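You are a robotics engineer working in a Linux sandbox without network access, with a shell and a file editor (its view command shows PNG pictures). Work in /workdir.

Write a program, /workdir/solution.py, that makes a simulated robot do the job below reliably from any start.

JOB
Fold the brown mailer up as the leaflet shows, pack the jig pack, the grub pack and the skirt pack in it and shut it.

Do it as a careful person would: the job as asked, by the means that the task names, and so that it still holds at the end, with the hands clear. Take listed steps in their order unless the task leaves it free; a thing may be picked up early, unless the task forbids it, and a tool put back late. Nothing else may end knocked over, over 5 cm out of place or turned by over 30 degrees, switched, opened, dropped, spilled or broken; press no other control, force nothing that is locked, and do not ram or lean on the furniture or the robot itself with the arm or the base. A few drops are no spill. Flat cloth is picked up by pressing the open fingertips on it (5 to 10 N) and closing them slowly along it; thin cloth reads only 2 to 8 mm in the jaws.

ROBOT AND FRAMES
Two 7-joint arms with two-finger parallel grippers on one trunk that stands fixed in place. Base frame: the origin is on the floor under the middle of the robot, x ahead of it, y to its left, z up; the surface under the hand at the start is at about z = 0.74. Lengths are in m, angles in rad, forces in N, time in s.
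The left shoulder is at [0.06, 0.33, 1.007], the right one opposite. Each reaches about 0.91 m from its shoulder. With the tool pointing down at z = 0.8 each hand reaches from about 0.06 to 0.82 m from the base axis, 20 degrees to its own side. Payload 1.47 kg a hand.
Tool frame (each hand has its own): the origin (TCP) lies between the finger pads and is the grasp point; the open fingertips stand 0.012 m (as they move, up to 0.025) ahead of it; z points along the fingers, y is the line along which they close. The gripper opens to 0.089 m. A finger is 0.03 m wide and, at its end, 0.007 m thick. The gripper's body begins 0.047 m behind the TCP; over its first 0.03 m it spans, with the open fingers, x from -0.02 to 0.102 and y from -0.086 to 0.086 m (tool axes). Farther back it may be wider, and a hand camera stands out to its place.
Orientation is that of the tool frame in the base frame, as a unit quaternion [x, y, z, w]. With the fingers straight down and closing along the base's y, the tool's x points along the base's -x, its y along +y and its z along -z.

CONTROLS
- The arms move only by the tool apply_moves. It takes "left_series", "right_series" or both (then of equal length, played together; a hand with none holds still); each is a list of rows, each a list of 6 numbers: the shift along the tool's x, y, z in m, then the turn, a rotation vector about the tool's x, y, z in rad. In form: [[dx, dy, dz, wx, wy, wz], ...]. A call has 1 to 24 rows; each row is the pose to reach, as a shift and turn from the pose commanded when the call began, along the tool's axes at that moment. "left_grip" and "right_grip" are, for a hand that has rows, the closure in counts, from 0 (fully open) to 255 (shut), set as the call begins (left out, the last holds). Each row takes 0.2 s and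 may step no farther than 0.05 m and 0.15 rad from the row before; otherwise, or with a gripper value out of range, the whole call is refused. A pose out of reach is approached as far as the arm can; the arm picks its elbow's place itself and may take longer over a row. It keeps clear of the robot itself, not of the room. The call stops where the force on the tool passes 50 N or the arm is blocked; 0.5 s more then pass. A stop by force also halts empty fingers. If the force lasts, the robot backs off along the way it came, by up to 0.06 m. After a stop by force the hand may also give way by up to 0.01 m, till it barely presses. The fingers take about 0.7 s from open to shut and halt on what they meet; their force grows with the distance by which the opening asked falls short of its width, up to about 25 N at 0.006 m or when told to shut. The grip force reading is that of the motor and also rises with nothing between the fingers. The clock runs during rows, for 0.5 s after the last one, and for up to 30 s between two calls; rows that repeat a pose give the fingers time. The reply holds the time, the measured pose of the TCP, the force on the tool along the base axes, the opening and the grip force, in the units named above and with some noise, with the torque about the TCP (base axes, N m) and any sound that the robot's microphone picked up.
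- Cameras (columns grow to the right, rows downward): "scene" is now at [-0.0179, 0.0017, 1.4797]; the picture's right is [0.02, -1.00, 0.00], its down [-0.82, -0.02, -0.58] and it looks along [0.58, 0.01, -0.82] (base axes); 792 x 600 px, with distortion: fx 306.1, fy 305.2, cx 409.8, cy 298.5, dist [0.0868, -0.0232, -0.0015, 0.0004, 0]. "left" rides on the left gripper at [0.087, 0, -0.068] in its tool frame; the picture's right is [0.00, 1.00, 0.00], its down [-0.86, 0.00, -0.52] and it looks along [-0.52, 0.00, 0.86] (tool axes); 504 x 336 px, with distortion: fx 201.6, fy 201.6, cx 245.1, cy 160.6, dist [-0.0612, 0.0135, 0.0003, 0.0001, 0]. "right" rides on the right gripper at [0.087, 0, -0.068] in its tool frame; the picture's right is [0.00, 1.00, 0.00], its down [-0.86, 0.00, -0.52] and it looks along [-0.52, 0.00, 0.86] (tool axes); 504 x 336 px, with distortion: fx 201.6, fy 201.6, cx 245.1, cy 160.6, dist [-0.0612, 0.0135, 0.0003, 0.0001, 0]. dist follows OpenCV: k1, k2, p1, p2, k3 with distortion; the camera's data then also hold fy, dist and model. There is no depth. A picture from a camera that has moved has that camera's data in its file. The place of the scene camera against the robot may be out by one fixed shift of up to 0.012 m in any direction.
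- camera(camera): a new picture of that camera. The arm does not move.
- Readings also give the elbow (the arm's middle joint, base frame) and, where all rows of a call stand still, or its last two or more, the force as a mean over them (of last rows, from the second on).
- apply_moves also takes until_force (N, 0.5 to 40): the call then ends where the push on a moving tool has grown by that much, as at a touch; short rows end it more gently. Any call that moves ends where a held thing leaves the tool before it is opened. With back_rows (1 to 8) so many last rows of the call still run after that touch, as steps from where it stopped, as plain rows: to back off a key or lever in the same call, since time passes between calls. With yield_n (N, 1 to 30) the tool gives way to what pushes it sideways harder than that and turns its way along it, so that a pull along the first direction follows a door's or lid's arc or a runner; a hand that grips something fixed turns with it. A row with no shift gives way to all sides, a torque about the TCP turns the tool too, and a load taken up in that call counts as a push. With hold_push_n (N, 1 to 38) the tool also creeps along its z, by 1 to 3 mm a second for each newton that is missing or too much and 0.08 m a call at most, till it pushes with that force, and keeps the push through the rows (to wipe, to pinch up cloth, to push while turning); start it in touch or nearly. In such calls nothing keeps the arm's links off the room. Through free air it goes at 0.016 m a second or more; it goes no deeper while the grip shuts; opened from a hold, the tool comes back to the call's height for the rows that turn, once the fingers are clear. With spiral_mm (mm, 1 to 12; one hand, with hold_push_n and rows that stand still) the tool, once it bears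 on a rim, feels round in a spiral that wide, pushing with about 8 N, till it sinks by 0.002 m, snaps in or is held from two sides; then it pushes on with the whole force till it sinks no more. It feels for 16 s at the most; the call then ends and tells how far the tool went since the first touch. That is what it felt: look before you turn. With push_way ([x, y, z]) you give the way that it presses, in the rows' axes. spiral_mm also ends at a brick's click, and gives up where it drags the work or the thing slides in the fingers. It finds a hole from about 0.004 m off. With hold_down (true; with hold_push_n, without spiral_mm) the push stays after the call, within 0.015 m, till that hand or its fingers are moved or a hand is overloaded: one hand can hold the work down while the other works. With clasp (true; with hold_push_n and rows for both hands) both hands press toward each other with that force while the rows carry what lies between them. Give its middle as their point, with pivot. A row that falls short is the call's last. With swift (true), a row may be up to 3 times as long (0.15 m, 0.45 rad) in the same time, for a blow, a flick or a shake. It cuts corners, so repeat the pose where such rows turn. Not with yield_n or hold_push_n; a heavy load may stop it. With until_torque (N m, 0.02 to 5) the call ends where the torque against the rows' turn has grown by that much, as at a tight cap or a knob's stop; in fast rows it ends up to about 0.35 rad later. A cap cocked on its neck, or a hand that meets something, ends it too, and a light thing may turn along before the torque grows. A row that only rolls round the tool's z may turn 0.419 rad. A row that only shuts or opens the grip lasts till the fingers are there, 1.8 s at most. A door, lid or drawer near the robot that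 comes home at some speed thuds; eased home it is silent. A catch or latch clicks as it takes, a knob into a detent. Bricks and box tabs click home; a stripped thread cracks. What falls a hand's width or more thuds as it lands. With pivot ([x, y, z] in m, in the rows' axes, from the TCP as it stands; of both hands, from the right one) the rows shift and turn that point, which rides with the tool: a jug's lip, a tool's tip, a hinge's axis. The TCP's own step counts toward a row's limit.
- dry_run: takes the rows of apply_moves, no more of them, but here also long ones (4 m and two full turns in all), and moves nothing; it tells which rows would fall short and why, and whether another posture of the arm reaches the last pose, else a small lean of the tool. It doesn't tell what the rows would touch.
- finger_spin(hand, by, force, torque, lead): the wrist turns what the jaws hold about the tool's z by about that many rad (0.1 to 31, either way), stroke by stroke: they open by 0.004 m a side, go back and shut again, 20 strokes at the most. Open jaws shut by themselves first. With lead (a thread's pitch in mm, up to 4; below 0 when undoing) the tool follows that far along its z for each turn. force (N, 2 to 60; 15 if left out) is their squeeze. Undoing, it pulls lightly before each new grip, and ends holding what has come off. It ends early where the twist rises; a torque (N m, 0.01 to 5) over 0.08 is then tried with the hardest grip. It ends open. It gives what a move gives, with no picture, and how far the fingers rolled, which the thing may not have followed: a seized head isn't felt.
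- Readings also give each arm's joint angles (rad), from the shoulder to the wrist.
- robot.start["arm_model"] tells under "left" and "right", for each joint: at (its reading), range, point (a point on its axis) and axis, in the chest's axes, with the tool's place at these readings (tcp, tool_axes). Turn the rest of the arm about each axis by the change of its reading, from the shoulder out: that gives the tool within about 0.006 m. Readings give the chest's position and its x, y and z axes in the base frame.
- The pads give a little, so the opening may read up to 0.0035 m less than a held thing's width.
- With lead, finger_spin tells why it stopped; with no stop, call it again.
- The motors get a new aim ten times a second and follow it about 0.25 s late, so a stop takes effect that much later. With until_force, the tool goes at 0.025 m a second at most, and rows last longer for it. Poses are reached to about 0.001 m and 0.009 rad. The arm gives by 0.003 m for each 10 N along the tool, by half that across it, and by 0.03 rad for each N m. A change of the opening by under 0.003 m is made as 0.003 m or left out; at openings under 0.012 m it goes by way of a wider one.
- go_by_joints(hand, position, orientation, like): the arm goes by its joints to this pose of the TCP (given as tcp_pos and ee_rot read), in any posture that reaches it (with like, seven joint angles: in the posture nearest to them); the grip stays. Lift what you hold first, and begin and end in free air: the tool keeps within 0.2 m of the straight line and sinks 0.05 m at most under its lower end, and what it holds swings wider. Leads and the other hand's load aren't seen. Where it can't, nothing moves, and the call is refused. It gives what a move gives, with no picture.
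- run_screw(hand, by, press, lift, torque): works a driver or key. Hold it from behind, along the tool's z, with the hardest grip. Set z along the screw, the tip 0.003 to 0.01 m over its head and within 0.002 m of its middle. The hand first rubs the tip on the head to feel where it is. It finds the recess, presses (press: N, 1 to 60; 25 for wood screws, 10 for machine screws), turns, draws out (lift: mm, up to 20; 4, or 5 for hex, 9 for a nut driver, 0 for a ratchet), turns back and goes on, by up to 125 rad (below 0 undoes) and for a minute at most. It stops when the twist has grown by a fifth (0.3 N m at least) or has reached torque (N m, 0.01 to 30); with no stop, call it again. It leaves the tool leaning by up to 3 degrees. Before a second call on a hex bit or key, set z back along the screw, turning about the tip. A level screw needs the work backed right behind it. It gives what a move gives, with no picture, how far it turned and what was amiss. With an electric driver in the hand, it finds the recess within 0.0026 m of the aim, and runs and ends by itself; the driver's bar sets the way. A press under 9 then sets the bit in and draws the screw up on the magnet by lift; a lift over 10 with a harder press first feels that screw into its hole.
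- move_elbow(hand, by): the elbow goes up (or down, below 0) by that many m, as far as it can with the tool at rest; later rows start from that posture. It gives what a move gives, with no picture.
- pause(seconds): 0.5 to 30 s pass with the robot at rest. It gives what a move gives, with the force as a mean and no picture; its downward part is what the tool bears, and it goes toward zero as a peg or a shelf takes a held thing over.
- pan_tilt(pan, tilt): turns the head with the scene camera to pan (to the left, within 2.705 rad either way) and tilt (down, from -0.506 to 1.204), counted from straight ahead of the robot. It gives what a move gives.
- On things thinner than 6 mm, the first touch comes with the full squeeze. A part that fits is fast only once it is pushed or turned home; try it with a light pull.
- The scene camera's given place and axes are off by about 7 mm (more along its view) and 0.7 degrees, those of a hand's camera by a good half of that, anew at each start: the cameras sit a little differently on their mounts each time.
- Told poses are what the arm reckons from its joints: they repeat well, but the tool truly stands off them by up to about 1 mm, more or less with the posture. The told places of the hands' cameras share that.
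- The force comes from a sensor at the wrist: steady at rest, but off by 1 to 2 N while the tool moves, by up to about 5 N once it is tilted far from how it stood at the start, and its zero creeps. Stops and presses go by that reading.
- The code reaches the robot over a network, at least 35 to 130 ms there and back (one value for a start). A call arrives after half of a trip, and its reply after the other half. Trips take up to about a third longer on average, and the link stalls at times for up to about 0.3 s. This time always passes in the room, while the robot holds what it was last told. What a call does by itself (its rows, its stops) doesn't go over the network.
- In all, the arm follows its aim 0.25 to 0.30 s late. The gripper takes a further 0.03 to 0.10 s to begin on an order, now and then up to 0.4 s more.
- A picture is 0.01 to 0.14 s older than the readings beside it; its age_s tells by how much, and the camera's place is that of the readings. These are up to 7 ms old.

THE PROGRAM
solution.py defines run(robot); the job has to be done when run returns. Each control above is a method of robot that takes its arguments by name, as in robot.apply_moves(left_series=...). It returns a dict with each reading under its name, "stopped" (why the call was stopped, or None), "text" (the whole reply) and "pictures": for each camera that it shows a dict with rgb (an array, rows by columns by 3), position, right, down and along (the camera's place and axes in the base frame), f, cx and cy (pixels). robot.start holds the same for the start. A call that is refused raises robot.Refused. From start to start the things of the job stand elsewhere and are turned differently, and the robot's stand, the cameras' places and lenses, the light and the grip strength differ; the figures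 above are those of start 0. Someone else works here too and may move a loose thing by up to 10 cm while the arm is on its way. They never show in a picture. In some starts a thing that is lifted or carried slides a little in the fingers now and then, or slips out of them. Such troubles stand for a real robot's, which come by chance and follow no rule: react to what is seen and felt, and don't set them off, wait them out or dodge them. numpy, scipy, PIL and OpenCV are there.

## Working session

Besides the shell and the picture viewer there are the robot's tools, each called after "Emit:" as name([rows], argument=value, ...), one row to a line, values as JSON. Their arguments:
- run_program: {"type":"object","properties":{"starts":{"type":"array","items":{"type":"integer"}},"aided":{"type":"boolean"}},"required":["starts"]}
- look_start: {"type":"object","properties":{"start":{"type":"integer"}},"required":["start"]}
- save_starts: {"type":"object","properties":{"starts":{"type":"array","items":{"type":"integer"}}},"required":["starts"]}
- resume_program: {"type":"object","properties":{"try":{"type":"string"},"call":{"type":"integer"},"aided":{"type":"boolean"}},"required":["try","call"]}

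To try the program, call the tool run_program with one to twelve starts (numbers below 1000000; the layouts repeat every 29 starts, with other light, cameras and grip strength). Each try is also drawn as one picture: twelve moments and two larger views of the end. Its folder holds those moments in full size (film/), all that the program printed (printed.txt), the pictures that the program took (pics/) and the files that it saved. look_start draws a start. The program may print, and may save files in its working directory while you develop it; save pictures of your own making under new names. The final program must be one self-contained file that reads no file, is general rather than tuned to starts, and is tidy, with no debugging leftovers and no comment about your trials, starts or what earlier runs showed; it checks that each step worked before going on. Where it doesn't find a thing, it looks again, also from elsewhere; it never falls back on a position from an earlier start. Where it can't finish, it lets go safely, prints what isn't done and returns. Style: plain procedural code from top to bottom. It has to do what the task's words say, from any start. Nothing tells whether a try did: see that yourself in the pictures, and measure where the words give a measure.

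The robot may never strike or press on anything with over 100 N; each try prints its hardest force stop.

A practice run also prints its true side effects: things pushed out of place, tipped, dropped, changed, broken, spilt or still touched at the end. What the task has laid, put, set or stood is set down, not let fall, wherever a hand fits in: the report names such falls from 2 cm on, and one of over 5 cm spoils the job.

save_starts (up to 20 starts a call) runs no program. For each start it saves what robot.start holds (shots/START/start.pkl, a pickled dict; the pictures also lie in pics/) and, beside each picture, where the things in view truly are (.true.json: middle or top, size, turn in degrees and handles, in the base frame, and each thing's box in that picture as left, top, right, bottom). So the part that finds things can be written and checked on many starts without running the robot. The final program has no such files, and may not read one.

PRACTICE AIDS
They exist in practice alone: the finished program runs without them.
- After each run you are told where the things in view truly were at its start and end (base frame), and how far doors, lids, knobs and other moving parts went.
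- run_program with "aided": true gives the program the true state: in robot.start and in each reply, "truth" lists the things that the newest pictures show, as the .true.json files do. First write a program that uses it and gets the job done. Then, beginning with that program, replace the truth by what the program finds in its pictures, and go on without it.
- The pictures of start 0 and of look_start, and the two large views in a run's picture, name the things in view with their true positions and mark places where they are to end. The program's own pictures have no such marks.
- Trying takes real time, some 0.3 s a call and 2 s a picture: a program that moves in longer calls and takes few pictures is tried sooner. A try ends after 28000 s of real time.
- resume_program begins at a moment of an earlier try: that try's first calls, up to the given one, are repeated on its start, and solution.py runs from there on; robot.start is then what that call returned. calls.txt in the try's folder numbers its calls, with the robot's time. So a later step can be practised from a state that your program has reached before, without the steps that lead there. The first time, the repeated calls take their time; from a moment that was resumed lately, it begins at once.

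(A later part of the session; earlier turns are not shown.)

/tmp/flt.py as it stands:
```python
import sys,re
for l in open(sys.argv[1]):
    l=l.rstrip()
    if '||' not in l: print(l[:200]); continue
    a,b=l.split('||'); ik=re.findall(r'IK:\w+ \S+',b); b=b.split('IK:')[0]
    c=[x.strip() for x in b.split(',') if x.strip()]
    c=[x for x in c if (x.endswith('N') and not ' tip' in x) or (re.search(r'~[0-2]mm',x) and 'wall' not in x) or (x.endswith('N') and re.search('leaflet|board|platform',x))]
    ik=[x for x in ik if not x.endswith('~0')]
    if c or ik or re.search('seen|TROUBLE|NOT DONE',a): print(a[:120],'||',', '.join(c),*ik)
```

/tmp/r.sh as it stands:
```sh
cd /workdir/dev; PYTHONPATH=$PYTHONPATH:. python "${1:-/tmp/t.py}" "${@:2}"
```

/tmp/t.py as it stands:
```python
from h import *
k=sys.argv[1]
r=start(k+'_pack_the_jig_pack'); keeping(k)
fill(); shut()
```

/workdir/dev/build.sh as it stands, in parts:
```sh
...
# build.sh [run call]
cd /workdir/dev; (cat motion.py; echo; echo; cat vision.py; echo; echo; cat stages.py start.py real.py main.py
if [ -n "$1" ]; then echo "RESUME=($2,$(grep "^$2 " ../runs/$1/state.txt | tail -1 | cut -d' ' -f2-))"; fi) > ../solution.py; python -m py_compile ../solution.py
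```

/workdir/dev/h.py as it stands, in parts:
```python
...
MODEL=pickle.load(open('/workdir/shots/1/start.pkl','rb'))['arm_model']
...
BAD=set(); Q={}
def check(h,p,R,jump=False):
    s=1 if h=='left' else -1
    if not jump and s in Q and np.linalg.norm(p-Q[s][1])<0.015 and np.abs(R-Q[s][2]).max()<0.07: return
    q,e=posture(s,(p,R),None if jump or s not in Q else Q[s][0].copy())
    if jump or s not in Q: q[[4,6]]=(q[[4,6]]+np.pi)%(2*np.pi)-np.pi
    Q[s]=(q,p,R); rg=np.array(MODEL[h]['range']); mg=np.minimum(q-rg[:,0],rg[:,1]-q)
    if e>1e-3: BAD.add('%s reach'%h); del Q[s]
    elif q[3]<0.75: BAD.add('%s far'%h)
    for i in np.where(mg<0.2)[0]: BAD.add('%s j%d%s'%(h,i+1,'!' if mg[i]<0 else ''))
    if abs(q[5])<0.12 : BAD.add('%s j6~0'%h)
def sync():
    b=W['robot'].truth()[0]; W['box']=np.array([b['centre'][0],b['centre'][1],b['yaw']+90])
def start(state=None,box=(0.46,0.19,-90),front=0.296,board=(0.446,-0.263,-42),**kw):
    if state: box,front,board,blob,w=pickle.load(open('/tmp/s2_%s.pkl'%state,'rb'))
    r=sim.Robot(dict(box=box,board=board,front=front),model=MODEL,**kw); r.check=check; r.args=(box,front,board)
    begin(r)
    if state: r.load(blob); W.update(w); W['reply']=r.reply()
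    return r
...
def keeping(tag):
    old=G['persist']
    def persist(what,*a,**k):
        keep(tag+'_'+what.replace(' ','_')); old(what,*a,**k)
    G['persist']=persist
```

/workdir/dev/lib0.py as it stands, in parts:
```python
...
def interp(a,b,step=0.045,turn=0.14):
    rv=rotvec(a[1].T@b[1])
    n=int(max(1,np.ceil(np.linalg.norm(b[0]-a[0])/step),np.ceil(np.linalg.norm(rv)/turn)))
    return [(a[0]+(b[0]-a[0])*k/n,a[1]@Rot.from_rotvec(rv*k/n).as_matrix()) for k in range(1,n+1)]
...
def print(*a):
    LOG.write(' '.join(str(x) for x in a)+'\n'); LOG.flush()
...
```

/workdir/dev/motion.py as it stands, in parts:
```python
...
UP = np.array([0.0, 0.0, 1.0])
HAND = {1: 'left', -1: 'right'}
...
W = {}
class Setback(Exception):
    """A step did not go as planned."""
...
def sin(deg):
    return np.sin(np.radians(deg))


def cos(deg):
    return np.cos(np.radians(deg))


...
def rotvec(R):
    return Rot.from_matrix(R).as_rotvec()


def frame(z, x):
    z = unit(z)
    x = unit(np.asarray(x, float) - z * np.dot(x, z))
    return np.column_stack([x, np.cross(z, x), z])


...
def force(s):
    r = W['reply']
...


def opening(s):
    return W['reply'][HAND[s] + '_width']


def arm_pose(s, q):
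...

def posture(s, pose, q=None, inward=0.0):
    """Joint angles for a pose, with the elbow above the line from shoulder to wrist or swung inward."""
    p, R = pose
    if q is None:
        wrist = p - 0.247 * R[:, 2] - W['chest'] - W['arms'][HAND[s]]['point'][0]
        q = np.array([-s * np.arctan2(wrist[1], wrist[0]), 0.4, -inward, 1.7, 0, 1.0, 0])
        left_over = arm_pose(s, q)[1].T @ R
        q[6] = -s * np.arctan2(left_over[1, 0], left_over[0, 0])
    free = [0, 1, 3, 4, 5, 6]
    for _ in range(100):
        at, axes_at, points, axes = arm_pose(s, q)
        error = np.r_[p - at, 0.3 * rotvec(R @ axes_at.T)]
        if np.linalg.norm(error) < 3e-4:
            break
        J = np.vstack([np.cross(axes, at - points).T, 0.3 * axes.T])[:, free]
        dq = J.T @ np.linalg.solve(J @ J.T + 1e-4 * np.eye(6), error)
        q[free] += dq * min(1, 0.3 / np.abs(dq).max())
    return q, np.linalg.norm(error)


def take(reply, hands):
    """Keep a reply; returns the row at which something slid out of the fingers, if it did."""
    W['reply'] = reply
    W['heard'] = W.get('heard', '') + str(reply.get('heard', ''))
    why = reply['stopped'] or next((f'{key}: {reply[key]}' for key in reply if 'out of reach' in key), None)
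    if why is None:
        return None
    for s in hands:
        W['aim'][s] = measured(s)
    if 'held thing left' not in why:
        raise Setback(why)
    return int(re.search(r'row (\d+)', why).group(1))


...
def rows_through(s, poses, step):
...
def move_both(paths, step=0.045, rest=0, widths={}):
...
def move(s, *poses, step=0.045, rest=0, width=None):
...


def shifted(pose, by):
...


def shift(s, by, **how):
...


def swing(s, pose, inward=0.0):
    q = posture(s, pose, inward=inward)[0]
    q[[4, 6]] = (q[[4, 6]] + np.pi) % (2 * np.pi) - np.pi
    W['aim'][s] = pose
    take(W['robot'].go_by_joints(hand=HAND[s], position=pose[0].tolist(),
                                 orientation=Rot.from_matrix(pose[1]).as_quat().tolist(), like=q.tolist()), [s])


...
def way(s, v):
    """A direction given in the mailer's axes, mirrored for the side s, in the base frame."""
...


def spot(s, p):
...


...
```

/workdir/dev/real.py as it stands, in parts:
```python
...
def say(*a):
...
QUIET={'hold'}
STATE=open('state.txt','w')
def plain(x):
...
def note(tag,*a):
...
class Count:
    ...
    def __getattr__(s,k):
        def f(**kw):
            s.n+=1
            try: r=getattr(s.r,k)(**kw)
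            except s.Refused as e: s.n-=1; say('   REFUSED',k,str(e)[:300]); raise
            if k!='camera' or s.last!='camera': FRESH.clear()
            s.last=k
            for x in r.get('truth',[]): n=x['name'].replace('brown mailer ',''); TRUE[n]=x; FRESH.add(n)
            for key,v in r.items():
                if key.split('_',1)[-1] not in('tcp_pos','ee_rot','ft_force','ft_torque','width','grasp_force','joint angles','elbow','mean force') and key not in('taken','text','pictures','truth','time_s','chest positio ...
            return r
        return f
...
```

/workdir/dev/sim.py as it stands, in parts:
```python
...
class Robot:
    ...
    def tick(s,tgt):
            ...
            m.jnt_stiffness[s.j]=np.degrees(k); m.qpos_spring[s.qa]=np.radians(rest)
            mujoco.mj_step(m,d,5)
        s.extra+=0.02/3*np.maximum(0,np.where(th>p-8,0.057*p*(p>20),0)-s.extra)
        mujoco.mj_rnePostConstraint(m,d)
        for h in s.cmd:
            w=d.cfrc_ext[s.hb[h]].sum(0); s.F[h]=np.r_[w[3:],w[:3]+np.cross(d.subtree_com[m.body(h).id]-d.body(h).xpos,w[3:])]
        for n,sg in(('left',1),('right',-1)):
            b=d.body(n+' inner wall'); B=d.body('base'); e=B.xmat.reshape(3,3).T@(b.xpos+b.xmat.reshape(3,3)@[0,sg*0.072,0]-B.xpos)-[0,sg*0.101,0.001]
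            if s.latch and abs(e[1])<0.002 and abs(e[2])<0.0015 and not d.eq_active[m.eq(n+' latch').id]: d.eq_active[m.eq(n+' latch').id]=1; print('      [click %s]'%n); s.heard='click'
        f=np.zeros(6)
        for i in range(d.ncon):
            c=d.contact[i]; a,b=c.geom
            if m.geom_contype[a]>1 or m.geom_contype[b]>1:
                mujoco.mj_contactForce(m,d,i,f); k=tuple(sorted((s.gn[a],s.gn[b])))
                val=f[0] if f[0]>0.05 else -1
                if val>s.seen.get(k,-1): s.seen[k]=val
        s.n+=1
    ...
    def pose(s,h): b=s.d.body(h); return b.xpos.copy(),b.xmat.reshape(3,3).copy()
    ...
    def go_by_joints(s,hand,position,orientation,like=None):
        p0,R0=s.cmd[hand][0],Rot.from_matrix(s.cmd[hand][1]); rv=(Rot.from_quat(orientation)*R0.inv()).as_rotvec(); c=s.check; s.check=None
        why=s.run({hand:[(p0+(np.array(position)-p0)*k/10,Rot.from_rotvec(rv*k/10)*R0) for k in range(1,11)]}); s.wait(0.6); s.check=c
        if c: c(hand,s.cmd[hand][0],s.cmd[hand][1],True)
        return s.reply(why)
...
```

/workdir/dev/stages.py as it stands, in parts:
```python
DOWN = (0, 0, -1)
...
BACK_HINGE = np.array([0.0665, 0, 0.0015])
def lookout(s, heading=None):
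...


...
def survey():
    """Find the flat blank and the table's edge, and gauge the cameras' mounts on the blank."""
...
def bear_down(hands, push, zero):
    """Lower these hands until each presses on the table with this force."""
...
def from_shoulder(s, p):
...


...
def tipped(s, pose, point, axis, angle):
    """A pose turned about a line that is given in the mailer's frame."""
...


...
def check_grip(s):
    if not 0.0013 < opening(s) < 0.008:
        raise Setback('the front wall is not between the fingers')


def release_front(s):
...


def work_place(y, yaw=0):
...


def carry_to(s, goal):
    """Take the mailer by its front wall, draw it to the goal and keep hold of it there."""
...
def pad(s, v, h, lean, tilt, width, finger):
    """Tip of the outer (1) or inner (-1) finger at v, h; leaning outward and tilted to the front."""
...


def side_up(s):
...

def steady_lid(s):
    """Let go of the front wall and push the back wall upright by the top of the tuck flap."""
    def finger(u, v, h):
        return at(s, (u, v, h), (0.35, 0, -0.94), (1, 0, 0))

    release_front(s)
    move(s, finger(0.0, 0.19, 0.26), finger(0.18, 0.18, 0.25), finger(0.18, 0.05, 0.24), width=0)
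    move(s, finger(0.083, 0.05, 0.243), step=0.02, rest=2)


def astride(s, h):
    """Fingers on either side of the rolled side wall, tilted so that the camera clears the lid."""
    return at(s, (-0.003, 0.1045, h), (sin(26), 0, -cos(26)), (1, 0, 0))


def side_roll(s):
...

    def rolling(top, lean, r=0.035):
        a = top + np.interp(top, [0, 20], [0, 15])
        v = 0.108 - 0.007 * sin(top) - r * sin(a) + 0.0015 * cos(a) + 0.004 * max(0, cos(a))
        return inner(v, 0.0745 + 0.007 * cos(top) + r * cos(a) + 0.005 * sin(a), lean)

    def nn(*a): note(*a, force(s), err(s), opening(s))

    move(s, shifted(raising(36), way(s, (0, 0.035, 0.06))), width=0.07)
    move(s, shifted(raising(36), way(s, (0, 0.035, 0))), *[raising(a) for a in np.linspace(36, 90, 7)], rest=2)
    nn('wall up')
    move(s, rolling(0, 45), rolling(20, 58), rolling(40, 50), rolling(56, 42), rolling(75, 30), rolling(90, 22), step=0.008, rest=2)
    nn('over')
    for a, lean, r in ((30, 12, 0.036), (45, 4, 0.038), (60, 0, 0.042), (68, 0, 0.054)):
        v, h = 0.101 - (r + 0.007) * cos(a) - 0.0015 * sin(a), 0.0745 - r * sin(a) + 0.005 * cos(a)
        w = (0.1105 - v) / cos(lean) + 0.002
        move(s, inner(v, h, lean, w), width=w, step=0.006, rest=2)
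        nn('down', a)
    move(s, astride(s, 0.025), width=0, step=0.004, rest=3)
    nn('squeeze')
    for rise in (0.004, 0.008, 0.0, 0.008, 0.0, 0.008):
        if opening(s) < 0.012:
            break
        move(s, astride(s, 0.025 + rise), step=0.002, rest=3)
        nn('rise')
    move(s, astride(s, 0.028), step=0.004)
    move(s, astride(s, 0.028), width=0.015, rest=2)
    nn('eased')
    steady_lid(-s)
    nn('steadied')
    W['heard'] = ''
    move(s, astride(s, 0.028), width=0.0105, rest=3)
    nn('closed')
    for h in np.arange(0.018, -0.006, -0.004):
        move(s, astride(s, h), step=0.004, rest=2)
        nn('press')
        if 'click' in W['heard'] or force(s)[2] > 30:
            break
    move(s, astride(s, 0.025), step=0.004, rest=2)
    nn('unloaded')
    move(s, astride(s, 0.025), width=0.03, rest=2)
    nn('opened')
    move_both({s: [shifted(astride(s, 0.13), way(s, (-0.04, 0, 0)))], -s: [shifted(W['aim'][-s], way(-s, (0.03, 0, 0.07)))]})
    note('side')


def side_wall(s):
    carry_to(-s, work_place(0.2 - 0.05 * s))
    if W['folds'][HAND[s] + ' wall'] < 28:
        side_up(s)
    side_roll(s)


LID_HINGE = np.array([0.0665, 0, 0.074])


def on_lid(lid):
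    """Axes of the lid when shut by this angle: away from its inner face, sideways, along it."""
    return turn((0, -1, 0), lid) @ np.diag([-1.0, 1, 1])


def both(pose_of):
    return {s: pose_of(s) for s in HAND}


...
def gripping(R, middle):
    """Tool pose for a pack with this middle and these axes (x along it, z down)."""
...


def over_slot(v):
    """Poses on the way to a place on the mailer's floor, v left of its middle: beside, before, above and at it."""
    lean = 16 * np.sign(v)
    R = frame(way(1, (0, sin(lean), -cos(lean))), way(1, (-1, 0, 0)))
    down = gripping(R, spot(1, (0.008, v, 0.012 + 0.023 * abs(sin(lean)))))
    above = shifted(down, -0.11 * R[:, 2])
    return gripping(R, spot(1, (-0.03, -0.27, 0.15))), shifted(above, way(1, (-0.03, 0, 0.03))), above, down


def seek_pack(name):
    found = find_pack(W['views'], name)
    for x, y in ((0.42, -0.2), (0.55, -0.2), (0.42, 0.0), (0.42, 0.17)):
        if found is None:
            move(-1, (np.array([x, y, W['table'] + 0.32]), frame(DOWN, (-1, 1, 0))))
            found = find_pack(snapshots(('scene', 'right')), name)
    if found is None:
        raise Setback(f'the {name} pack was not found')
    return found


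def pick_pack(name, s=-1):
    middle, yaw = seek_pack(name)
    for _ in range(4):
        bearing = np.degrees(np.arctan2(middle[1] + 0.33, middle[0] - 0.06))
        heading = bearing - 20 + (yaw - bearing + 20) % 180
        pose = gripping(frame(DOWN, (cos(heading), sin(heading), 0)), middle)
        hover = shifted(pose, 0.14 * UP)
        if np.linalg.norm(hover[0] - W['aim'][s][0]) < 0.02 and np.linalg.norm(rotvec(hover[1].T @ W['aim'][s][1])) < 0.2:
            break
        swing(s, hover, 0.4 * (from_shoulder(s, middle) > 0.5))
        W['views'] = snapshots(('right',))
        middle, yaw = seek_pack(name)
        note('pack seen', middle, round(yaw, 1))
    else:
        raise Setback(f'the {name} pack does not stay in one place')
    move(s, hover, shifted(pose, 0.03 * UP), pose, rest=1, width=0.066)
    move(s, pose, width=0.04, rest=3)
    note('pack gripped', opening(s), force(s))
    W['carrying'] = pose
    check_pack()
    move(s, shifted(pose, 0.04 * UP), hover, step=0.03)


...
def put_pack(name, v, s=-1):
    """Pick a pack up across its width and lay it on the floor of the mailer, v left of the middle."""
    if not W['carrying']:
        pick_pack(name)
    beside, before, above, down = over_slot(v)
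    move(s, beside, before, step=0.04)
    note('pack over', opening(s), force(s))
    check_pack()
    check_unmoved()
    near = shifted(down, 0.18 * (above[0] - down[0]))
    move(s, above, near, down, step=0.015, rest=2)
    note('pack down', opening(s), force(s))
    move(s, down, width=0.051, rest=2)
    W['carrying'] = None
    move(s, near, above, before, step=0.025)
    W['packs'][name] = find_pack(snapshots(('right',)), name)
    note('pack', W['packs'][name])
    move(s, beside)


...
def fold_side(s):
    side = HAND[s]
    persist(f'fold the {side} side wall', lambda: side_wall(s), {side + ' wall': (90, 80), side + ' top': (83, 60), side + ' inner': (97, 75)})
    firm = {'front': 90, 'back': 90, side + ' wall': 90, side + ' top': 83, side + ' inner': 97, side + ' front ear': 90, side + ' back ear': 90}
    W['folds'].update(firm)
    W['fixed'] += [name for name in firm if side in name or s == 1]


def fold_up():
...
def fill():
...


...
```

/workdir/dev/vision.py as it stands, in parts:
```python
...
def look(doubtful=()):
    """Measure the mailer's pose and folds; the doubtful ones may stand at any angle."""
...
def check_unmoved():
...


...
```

View /workdir/runs/048_start5/film/11_497s.png

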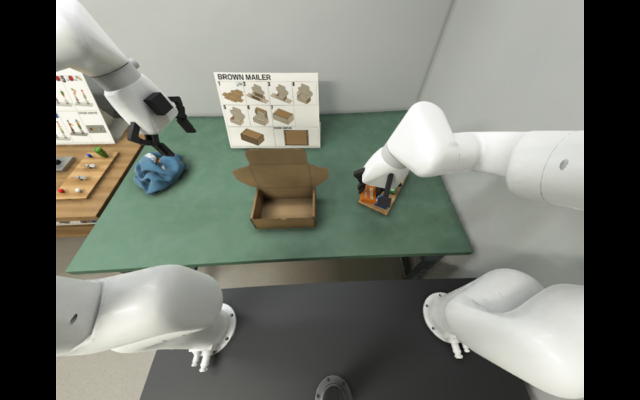

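```bash
cd /workdir/dev; cat > /tmp/t2.py <<'E'
from h import *
W.update(arms=MODEL,chest=np.array([0,0,1.007]),table=0.74)
def path(s):
    def inner(v, h, lean, width=0.07): return pad(s, v, h, lean, 26 + lean / 8, width, -1)
    def raising(a): return inner(0.108 + 0.12 * cos(a) + 0.012 * sin(a), 0.12 * sin(a) - 0.012 * cos(a), np.interp(a, [40, 90], [55, 45]))
    def rolling(top, lean, r=0.035):
        a = top + np.interp(top, [0, 20], [0, 15]); v = 0.108 - 0.007 * sin(top) - r * sin(a) + 0.0015 * cos(a) + 0.004 * max(0, cos(a))
        return inner(v, 0.0745 + 0.007 * cos(top) + r * cos(a) + 0.005 * sin(a), lean)
    P=[raising(a) for a in np.linspace(36,90,7)]+[rolling(0, 45), rolling(20, 58), rolling(40, 50), rolling(56, 42), rolling(75, 30), rolling(90, 22)]
    for a, lean, r in ((30, 12, 0.036), (45, 4, 0.038), (60, 0, 0.042), (68, 0, 0.054)):
        v, h = 0.101 - (r + 0.007) * cos(a) - 0.0015 * sin(a), 0.0745 - r * sin(a) + 0.005 * cos(a); w = (0.1105 - v) / cos(lean) + 0.002; P.append(inner(v,h,lean,w))
    return P+[astride(s,0.025)]
def trace(s,inw):
    P=path(s); W['aim']={s:P[0]}; rows=rows_through(s,P,0.01); q=None; Q=[]; E=[]
    for r in rows:
        q,e=posture(s,r,None if q is None else q.copy(),inw)
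        if not Q: q[[4,6]]=(q[[4,6]]+np.pi)%(2*np.pi)-np.pi
        Q.append(q); E.append(e)
    Q=np.array(Q); return 'j4>%.2f j5 %.2f..%.2f j6 %.2f..%.2f j7 %.2f..%.2f e %.4f'%(Q[:,3].min(),Q[:,4].min(),Q[:,4].max(),Q[:,5].min(),Q[:,5].max(),Q[:,6].min(),Q[:,6].max(),max(E))
for s,boxes in((-1,[(x,y,w) for x in(0.43,0.5) for y,w in((0.25,0),(0.17,0),(0.25,-20),(0.2,20),(0.2,35),(0.2,50))]),(1,[(x,y,w) for x in(0.43,0.5) for y,w in((0.15,0),(0.15,15),(0.15,-15),(0.08,0))])):
    for b in boxes:
        W['box']=np.array(b); print(s,b,trace(s,0),'|',trace(s,-0.5))
E
/tmp/r.sh /tmp/t2.py
```

```text
-1 (0.43, 0.25, 0) j4>1.88 j5 2.32..5.56 j6 -0.03..0.82 j7 -4.68..-1.82 e 0.0003 | j4>1.84 j5 2.32..5.24 j6 0.10..0.78 j7 -4.51..-1.97 e 0.0002
-1 (0.43, 0.17, 0) j4>2.10 j5 2.09..5.43 j6 0.00..0.91 j7 -4.63..-1.76 e 0.0003 | j4>2.12 j5 2.08..5.20 j6 0.07..0.79 j7 -4.49..-1.82 e 0.0003
-1 (0.43, 0.25, -20) j4>0.15 j5 0.07..2.69 j6 -1.46..-0.49 j7 -1.56..0.93 e 0.0052 | j4>1.71 j5 -3.06..-0.93 j6 0.39..1.02 j7 -4.22..-2.38 e 0.0002
-1 (0.43, 0.2, 20) j4>2.07 j5 -0.87..1.82 j6 -0.02..1.00 j7 -1.69..1.28 e 0.0003 | j4>1.53 j5 1.26..2.38 j6 -0.75..0.77 j7 -2.06..-0.89 e 0.0003
-1 (0.43, 0.2, 35) j4>1.68 j5 -0.58..1.43 j6 0.10..1.18 j7 -1.50..0.73 e 0.0003 | j4>1.70 j5 -1.15..1.22 j6 0.04..0.94 j7 -1.40..1.11 e 0.0002
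-1 (0.43, 0.2, 50) j4>0.97 j5 0.14..1.15 j6 0.12..1.48 j7 -1.34..-0.19 e 0.0003 | j4>1.01 j5 -0.89..0.82 j6 0.20..1.30 j7 -1.22..0.58 e 0.0002
-1 (0.5, 0.25, 0) j4>0.22 j5 0.84..2.74 j6 -1.23..0.79 j7 -2.05..-0.01 e 0.0188 | j4>1.67 j5 2.14..5.24 j6 0.01..0.79 j7 -4.65..-1.84 e 0.0002
-1 (0.5, 0.17, 0) j4>1.29 j5 1.10..2.62 j6 -0.79..0.88 j7 -1.86..-0.28 e 0.0209 | j4>1.95 j5 1.93..5.19 j6 -0.00..0.71 j7 -4.63..-1.72 e 0.0003
-1 (0.5, 0.25, -20) j4>0.27 j5 -0.13..2.70 j6 -1.37..-0.41 j7 -1.65..0.92 e 0.0338 | j4>0.33 j5 -0.05..2.18 j6 -1.41..-0.63 j7 -1.55..0.57 e 0.0346
-1 (0.5, 0.2, 20) j4>1.87 j5 -0.68..1.63 j6 0.07..1.03 j7 -1.56..1.02 e 0.0002 | j4>1.84 j5 -1.14..1.45 j6 -0.04..0.77 j7 -1.50..1.29 e 0.0003
-1 (0.5, 0.2, 35) j4>1.31 j5 -0.28..1.30 j6 0.18..1.26 j7 -1.35..0.39 e 0.0003 | j4>1.35 j5 -1.01..0.99 j6 0.16..1.04 j7 -1.24..0.87 e 0.0003
-1 (0.5, 0.2, 50) j4>-0.96 j5 0.07..1.10 j6 1.45..1.71 j7 -1.01..-0.15 e 0.0337 | j4>-0.96 j5 -0.32..0.61 j6 1.43..1.73 j7 -0.99..-0.29 e 0.0376
1 (0.43, 0.15, 0) j4>2.38 j5 0.83..1.98 j6 -0.29..1.22 j7 -1.87..-0.34 e 0.0003 | j4>2.40 j5 0.93..1.91 j6 -0.31..1.12 j7 -1.78..-0.44 e 0.0033
1 (0.43, 0.15, 15) j4>2.67 j5 1.26..4.93 j6 -0.05..1.13 j7 -4.51..-1.59 e 0.0003 | j4>2.64 j5 1.20..5.03 j6 -0.09..1.11 j7 -4.58..-1.59 e 0.0003
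1 (0.43, 0.15, -15) j4>2.03 j5 0.93..2.27 j6 -0.09..1.35 j7 -2.14..-1.41 e 0.0003 | j4>2.06 j5 0.70..2.43 j6 -0.14..1.17 j7 -2.41..-1.41 e 0.0069
1 (0.43, 0.08, 0) j4>2.48 j5 1.26..2.75 j6 -0.34..1.14 j7 -2.30..-0.80 e 0.0003 | j4>2.48 j5 1.16..4.89 j6 -0.11..1.05 j7 -4.61..-1.62 e 0.0003
1 (0.5, 0.15, 0) j4>2.19 j5 0.84..2.29 j6 -0.25..1.22 j7 -1.92..-0.49 e 0.0017 | j4>2.21 j5 0.95..2.09 j6 -0.33..1.04 j7 -1.76..-1.11 e 0.0003
1 (0.5, 0.15, 15) j4>2.38 j5 1.38..2.42 j6 -0.38..1.10 j7 -1.91..-1.07 e 0.0067 | j4>2.42 j5 0.47..2.63 j6 -0.49..0.99 j7 -2.16..0.09 e 0.0003
1 (0.5, 0.15, -15) j4>1.78 j5 0.96..1.49 j6 -0.05..1.38 j7 -1.65..-1.05 e 0.0003 | j4>1.81 j5 0.61..1.28 j6 -0.17..1.18 j7 -1.56..-0.62 e 0.0050
1 (0.5, 0.08, 0) j4>2.21 j5 1.30..2.44 j6 -0.34..1.14 j7 -1.95..-1.25 e 0.0003 | j4>2.28 j5 1.15..1.96 j6 -0.45..0.96 j7 -1.74..-1.23 e 0.0003
```

```bash
cd /workdir/dev; python - <<'E'
import re
s=open('motion.py').read()
a=s.index('def posture('); b=s.index('def take(')
s=s[:a]+'''def solve(s, pose, q, free=(0, 1, 3, 4, 5, 6)):
    """Joint angles near q that reach a pose, and by how much they miss it."""
    for _ in range(100):
        at, axes_at, points, axes = arm_pose(s, q)
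        error = np.r_[pose[0] - at, 0.3 * rotvec(pose[1] @ axes_at.T)]
        if np.linalg.norm(error) < 3e-4:
            break
        J = np.vstack([np.cross(axes, at - points).T, 0.3 * axes.T])[:, free]
        dq = J.T @ np.linalg.solve(J @ J.T + 1e-4 * np.eye(6), error)
        q[list(free)] += dq * min(1, 0.3 / np.abs(dq).max())
    return q, np.linalg.norm(error)


def posture(s, pose):
    """Joint angles for a pose, with the elbow up but not out beyond the right shoulder, where a wall may be."""
    arm, options = W['arms'][HAND[s]], []
    wrist = pose[0] - 0.247 * pose[1][:, 2] - W['chest'] - arm['point'][0]
    for twist in (0, 0.35, -0.35, 0.7, -0.7, 1.1, -1.1):
        q = np.array([-s * np.arctan2(wrist[1], wrist[0]) - twist, 0.4 - 0.7 * (twist > 0), twist, 1.7, 0, 1.0, 0])
        left_over = arm_pose(s, q)[1].T @ pose[1]
        q[6] = -s * np.arctan2(left_over[1, 0], left_over[0, 0])
        q, miss = solve(s, pose, q)
        q = (q + np.pi) % (2 * np.pi) - np.pi
        margin = np.abs(q - np.array(arm['range']).T).min() - 0.2
        options.append((10 * max(miss - 0.001, 0) + max(-0.315 - arm_pose(s, q)[2][3, 1], 0) + 0.1 * max(-margin, 0), len(options), q))
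        if options[-1][0] == 0:
            break
    return min(options)[2]


'''+s[b:]
s=s.replace('''def swing(s, pose, inward=0.0):
    q = posture(s, pose, inward=inward)[0]
    q[[4, 6]] = (q[[4, 6]] + np.pi) % (2 * np.pi) - np.pi
    W['aim'][s] = pose''','''def swing(s, pose):
    W['aim'][s] = pose''').replace("like=q.tolist())","like=posture(s, pose).tolist())")
s=s.replace("margin = np.abs(q - np.array(arm['range']).T).min() - 0.2","margin = ((q - np.array(arm['range']).T) * [[1], [-1]]).min() - 0.2")
open('motion.py','w').write(s)

s=open('stages.py').read()
a=s.index('def steady_lid('); b=s.index('def astride(')
s=s[:a]+'''def hold_lid(s):
    """Take the lid by its top corner and hold the back wall upright with it, so that the back ear lies low."""
    def corner(angle, back=0.0):
        z = np.array([0, -cos(30), -sin(30)])
        upright = at(s, np.array([0.0665, 0.062, 0.189]) - back * z, z, UP)
        return tipped(s, upright, BACK_HINGE, (0, -s, 0), angle - 90)

    angle = W['folds']['back']
    move(s, shifted(W['aim'][s], way(s, (0, 0.08, 0.04))), corner(angle, 0.12), width=0.088)
    check_unmoved()
    move(s, corner(angle), rest=1)
    zero = force(s)
    move(s, corner(angle), width=0, rest=4)
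    note('lid gripped', force(s) - zero, opening(s))
    check_grip(s)
    move(s, *[corner(a) for a in np.linspace(angle, 91, 5)], step=0.01, rest=2)
    note('lid upright', force(s) - zero)
    bear_down([s], 2.5, {s: zero})
    W['folds']['back'] = 90
    look()


def release_lid(s):
    shift(s, 0.001 * UP)
    shift(s, 0, width=0.05, rest=2)
    shift(s, -0.1 * W['aim'][s][1][:, 2])


'''+s[b:]
s=s.replace("raise Setback('the front wall is not between the fingers')","raise Setback('the card is not between the fingers')")
s=s.replace('''    move(s, astride(s, 0.028), step=0.004)
    move(s, astride(s, 0.028), width=0.015, rest=2)
    nn('eased')
    steady_lid(-s)
    nn('steadied')
    W['heard'] = ''
    move(s, astride(s, 0.028), width=0.0105, rest=3)
''','''    if opening(s) > 0.014:
        raise Setback('the inner wall has not gone down')
    move(s, astride(s, 0.028), step=0.004)
    move(s, astride(s, 0.028), width=0.0105, rest=3)
''')
s=s.replace('''    move(s, shifted(raising(36), way(s, (0, 0.035, 0.06))), width=0.07)
''','''    W['heard'] = ''
    move(s, shifted(raising(36), way(s, (0, 0.035, 0.06))), width=0.07)
''')
s=s.replace('''    for h in np.arange(0.018, -0.006, -0.004):
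        move(s, astride(s, h), step=0.004, rest=2)
        nn('press')
        if 'click' in W['heard'] or force(s)[2] > 30:
            break
''','''    for h in np.arange(0.018, -0.006, -0.004):
        move(s, astride(s, h), step=0.004, rest=2)
        nn('press')
        if W['heard'].count('click') > 1 or force(s)[2] > 30:
            break
''')
s=s.replace('''    move_both({s: [shifted(astride(s, 0.13), way(s, (-0.04, 0, 0)))], -s: [shifted(W['aim'][-s], way(-s, (0.03, 0, 0.07)))]})
    note('side')
''','''    move(s, shifted(astride(s, 0.13), way(s, (-0.04, 0, 0))))
    note('side')
''')
a=s.index('def side_wall('); b=s.index('LID_HINGE =')
s=s[:a]+'''def side_wall(s):
    first = 'back' not in W['fixed']
    carry_to(-s, work_place(0.23, 28) if first else work_place(0.15))
    if W['folds'][HAND[s] + ' wall'] < 28:
        side_up(s)
        W['folds'][HAND[s] + ' wall'] = 39
    if first:
        move(s, shifted(W['aim'][s], 0.1 * UP), lookout(s), width=0.088)
        release_front(-s)
        hold_lid(-s)
    side_roll(s)
    if first:
        release_lid(-s)
    else:
        release_front(-s)


'''+s[b:]
s=s.replace("""    firm = {'front': 90, 'back': 90, side + ' wall': 90,""","""    firm = {'front': 90, 'back': 90, side + ' wall': 90,""").replace("""    W['fixed'] += [name for name in firm if side in name or s == 1]""","""    W['fixed'] += firm""")
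s=s.replace("""    return gripping(R, spot(1, (-0.03, -0.27, 0.15))), shifted(above, way(1, (-0.03, 0, 0.03))), above, down""",
"""    beside = gripping(frame(DOWN, way(1, (-1, 1, 0))), spot(1, (0, -0.28, 0.16)))
    return beside, shifted(above, way(1, (-0.03, 0, 0.03))), above, down""")
s=s.replace("swing(s, hover, 0.4 * (from_shoulder(s, middle) > 0.5))","swing(s, hover)")
s=s.replace("""    move(s, beside, before, step=0.04)
""","""    swing(s, beside)
    move(s, before, step=0.04)
""")
s=s.replace("""            move(-1, (np.array([x, y, W['table'] + 0.32]), frame(DOWN, (-1, 1, 0))))""","""            swing(-1, (np.array([x, y, W['table'] + 0.32]), frame(DOWN, (-1, 1, 0))))""")
open('stages.py','w').write(s)

s=open('h.py').read()
a=s.index('def check('); b=s.index('def sync(')
s=s[:a]+'''def check(h,p,R,like=None):
    s=1 if h=='left' else -1; rg=np.array(MODEL[h]['range'])
    if like is not None:
        q=np.array(like); e=np.linalg.norm(arm_pose(s,q)[0]-p)
        if s in Q:
            P=[arm_pose(s,Q[s][0]+(q-Q[s][0])*k/8) for k in range(9)]; y=min(x[2][3,1] for x in P)
            if s==-1 and y<-0.33: BAD.add('swing elbow%.3f'%y)
            dev=max(np.linalg.norm(x[0]-(P[0][0]+(P[-1][0]-P[0][0])*k/8)) for k,x in enumerate(P))
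            if dev>0.06: BAD.add('swing dev%.2f'%dev)
    elif s not in Q: q=posture(s,(p,R)); e=0
    elif np.linalg.norm(p-Q[s][1])<0.01 and np.abs(R-Q[s][2]).max()<0.05: return
    else: q,e=solve(s,(p,R),Q[s][0].copy(),range(7))
    Q[s]=(q,p,R); mg=np.minimum(q-rg[:,0],rg[:,1]-q); y=arm_pose(s,q)[2][3,1]
    if s==-1 and y<-0.33: BAD.add('right elbow%.2f'%y)
    if e>1e-3: BAD.add('%s reach'%h); del Q[s]
    elif q[3]<0.75: BAD.add('%s far'%h)
    for i in np.where(mg<0.15)[0]: BAD.add('%s j%d%s'%(h,i+1,'!' if mg[i]<0 else ''))
'''+s[b:]
open('h.py','w').write(s)
s=open('sim.py').read()
s=s.replace("c(hand,s.cmd[hand][0],s.cmd[hand][1],True)","c(hand,s.cmd[hand][0],s.cmd[hand][1],like)").replace("s.heard='click'","s.heard='click, click'")
open('sim.py','w').write(s)
s=open('real.py').read()
s=s.replace("            s.last=k\n","""            s.last=k
            if 'left_joint angles' in r: JOINTS.write('%d %s %s\\n'%(s.n,k,' '.join('%.3f'%x for h in('left','right') for x in [*r[h+'_joint angles'],*r[h+'_elbow'],*r[h+'_tcp_pos']]))); JOINTS.flush()
            if 'right_elbow' in r and r['right_elbow'][1]<-0.335 and s.n>1: say('   ELBOW #%d'%s.n,r['right_elbow'])
""").replace("STATE=open('state.txt','w')","STATE=open('state.txt','w'); JOINTS=open('joints.txt','w')")
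open('real.py','w').write(s)
E
cat > /tmp/t.py <<'E'
from h import *
L={'9':((.573,.24,-78),.396,(.694,-.254,-172)),'15':((.461,.234,-61),.246,(.398,-.241,-103)),'0':((.48,.195,-107),.296,(.423,-.315,11)),'14':((.602,.224,-144),.346,(.523,-.327,97))}
k=sys.argv[1]
r=start(box=L[k][0],front=L[k][1],board=L[k][2]); keeping(k)
survey(); print(W['edge']); fold_up(); fill(); note('END')
E
(timeout 560 /tmp/r.sh /tmp/t.py 9 > /tmp/o9.txt 2>&1 &) ; timeout 560 /tmp/r.sh /tmp/t.py 15 > /tmp/o15.txt 2>&1; sleep 12; for k in 9 15; do python /tmp/flt.py /tmp/o$k.txt | grep -v "seen.*|| $" | cut -c1-200; done
```

```text
0.3959702155309874
121.7 back up [ 0.7  0.6 -0.1] [ 1.  -0.1 16.4]   || L rib|tuck flap 2N
124.3 back released   || L rib|tuck flap 1N
153.1 back 105 [ 0.7  0.8 -0.2]   || L rib|tuck flap 1N
171.1 back wall   || back wall|L rib 2N, L body|lid ~1mm, L body|L lid wing 1N
209.2 ear   || L camera|L lid wing ~2mm
256.7 ear   || R camera|R lid wing ~2mm
330.8 wall up [ 0.4 -1.  -0.6] err mm [ 0.2 -0.5 -0.3] 0.0699   || R inner wall|R rib 1N
      [click right]
345.4 press [-0.3  0.4  3.6] err mm [-0.2  0.2  2. ] 0.0107   || R body|R wall top 3N
346.8 unloaded [-0.2  0.  -1. ] err mm [-0.1  0.  -0.6] 0.0107   || R body|R wall top 3N
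392.7 wall up [-0.1  1.  -0.5] err mm [-0.1  0.5 -0.3] 0.0699   || L inner wall|L rib 1N
      [click left]
407.3 press [-0.1 -0.7  3.5] err mm [-0.  -0.3  2. ] 0.0107   || L body|L wall top 3N
408.7 unloaded [-0.  -0.5 -0.8] err mm [-0.  -0.2 -0.4] 0.0106   || L body|L wall top 3N
425.4 fit 680 548 0.003   ||  IK:swing dev0.06
511.6 pack down 0.0456 [ 0. -0.  2.]   || jig|R rib 1N, grub|R rib 1N
515.3 pack (array([0.504 , 0.1515, 0.751 ]), np.float64(0.0))   || jig|R rib 2N, grub|R rib 2N
0.24680078018617246
 77.8 fit 712 708 0.0   ||  IK:right elbow-0.34 IK:right elbow-0.35
 83.1 unmoved [0. 0. 0.]   ||  IK:right elbow-0.33
123.3 back up [ 0.7  0.5 -0.1] [ 1.  -0.1 16.4]   || L rib|tuck flap 2N
125.9 back released   || L rib|tuck flap 1N
154.5 back 105 [ 0.7  0.8 -0.2]   || L rib|tuck flap 1N
172.5 back wall   || back wall|L rib 2N, L body|L lid wing 1N, L body|lid ~1mm
210.6 ear   || L camera|L lid wing ~1mm
258.1 ear   || R camera|R lid wing ~2mm
299.0 rolled [ 0.07  0.11 -0.1 ]   ||  IK:left j4
318.1 unmoved [0. 0. 0.]   ||  IK:left j4
332.2 wall up [ 0.4 -0.9 -0.6] err mm [ 0.2 -0.5 -0.3] 0.0699   || R inner wall|R rib 1N
      [click right]
346.8 press [-0.4  0.6  3.6] err mm [-0.2  0.3  2. ] 0.0107   || R body|R wall top 3N
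348.2 unloaded [-0.2  0.2 -1. ] err mm [-0.1  0.1 -0.5] 0.0107   || R body|R wall top 3N
394.1 wall up [-0.1  1.  -0.5] err mm [-0.1  0.5 -0.3] 0.0699   || L inner wall|L rib 1N
      [click left]
408.7 press [-0.1 -0.5  3.5] err mm [-0.  -0.3  2. ] 0.0107   || L body|L wall top 3N
410.1 unloaded [-0.  -0.3 -0.8] err mm [-0.  -0.2 -0.5] 0.0106   || L body|L wall top 3N
426.8 fit 684 552 0.003   ||  IK:left j5 IK:left j5! IK:left j6 IK:swing dev0.37
502.7 pack gripped 0.0456 [-0.07  0.02  0.07]   ||  IK:right elbow-0.34 IK:right elbow-0.35
509.1 pack over 0.0456 [-0.   0.  -0.2]   ||  IK:right elbow-0.33 IK:right elbow-0.34 IK:right elbow-0.35
513.0 pack down 0.0456 [ 0. -0.  2.]   || jig|R rib 1N, grub|R rib 1N
516.7 pack (array([0.435 , 0.1508, 0.751 ]), np.float64(0.0))   || jig|R rib 2N, grub|R rib 2N
```

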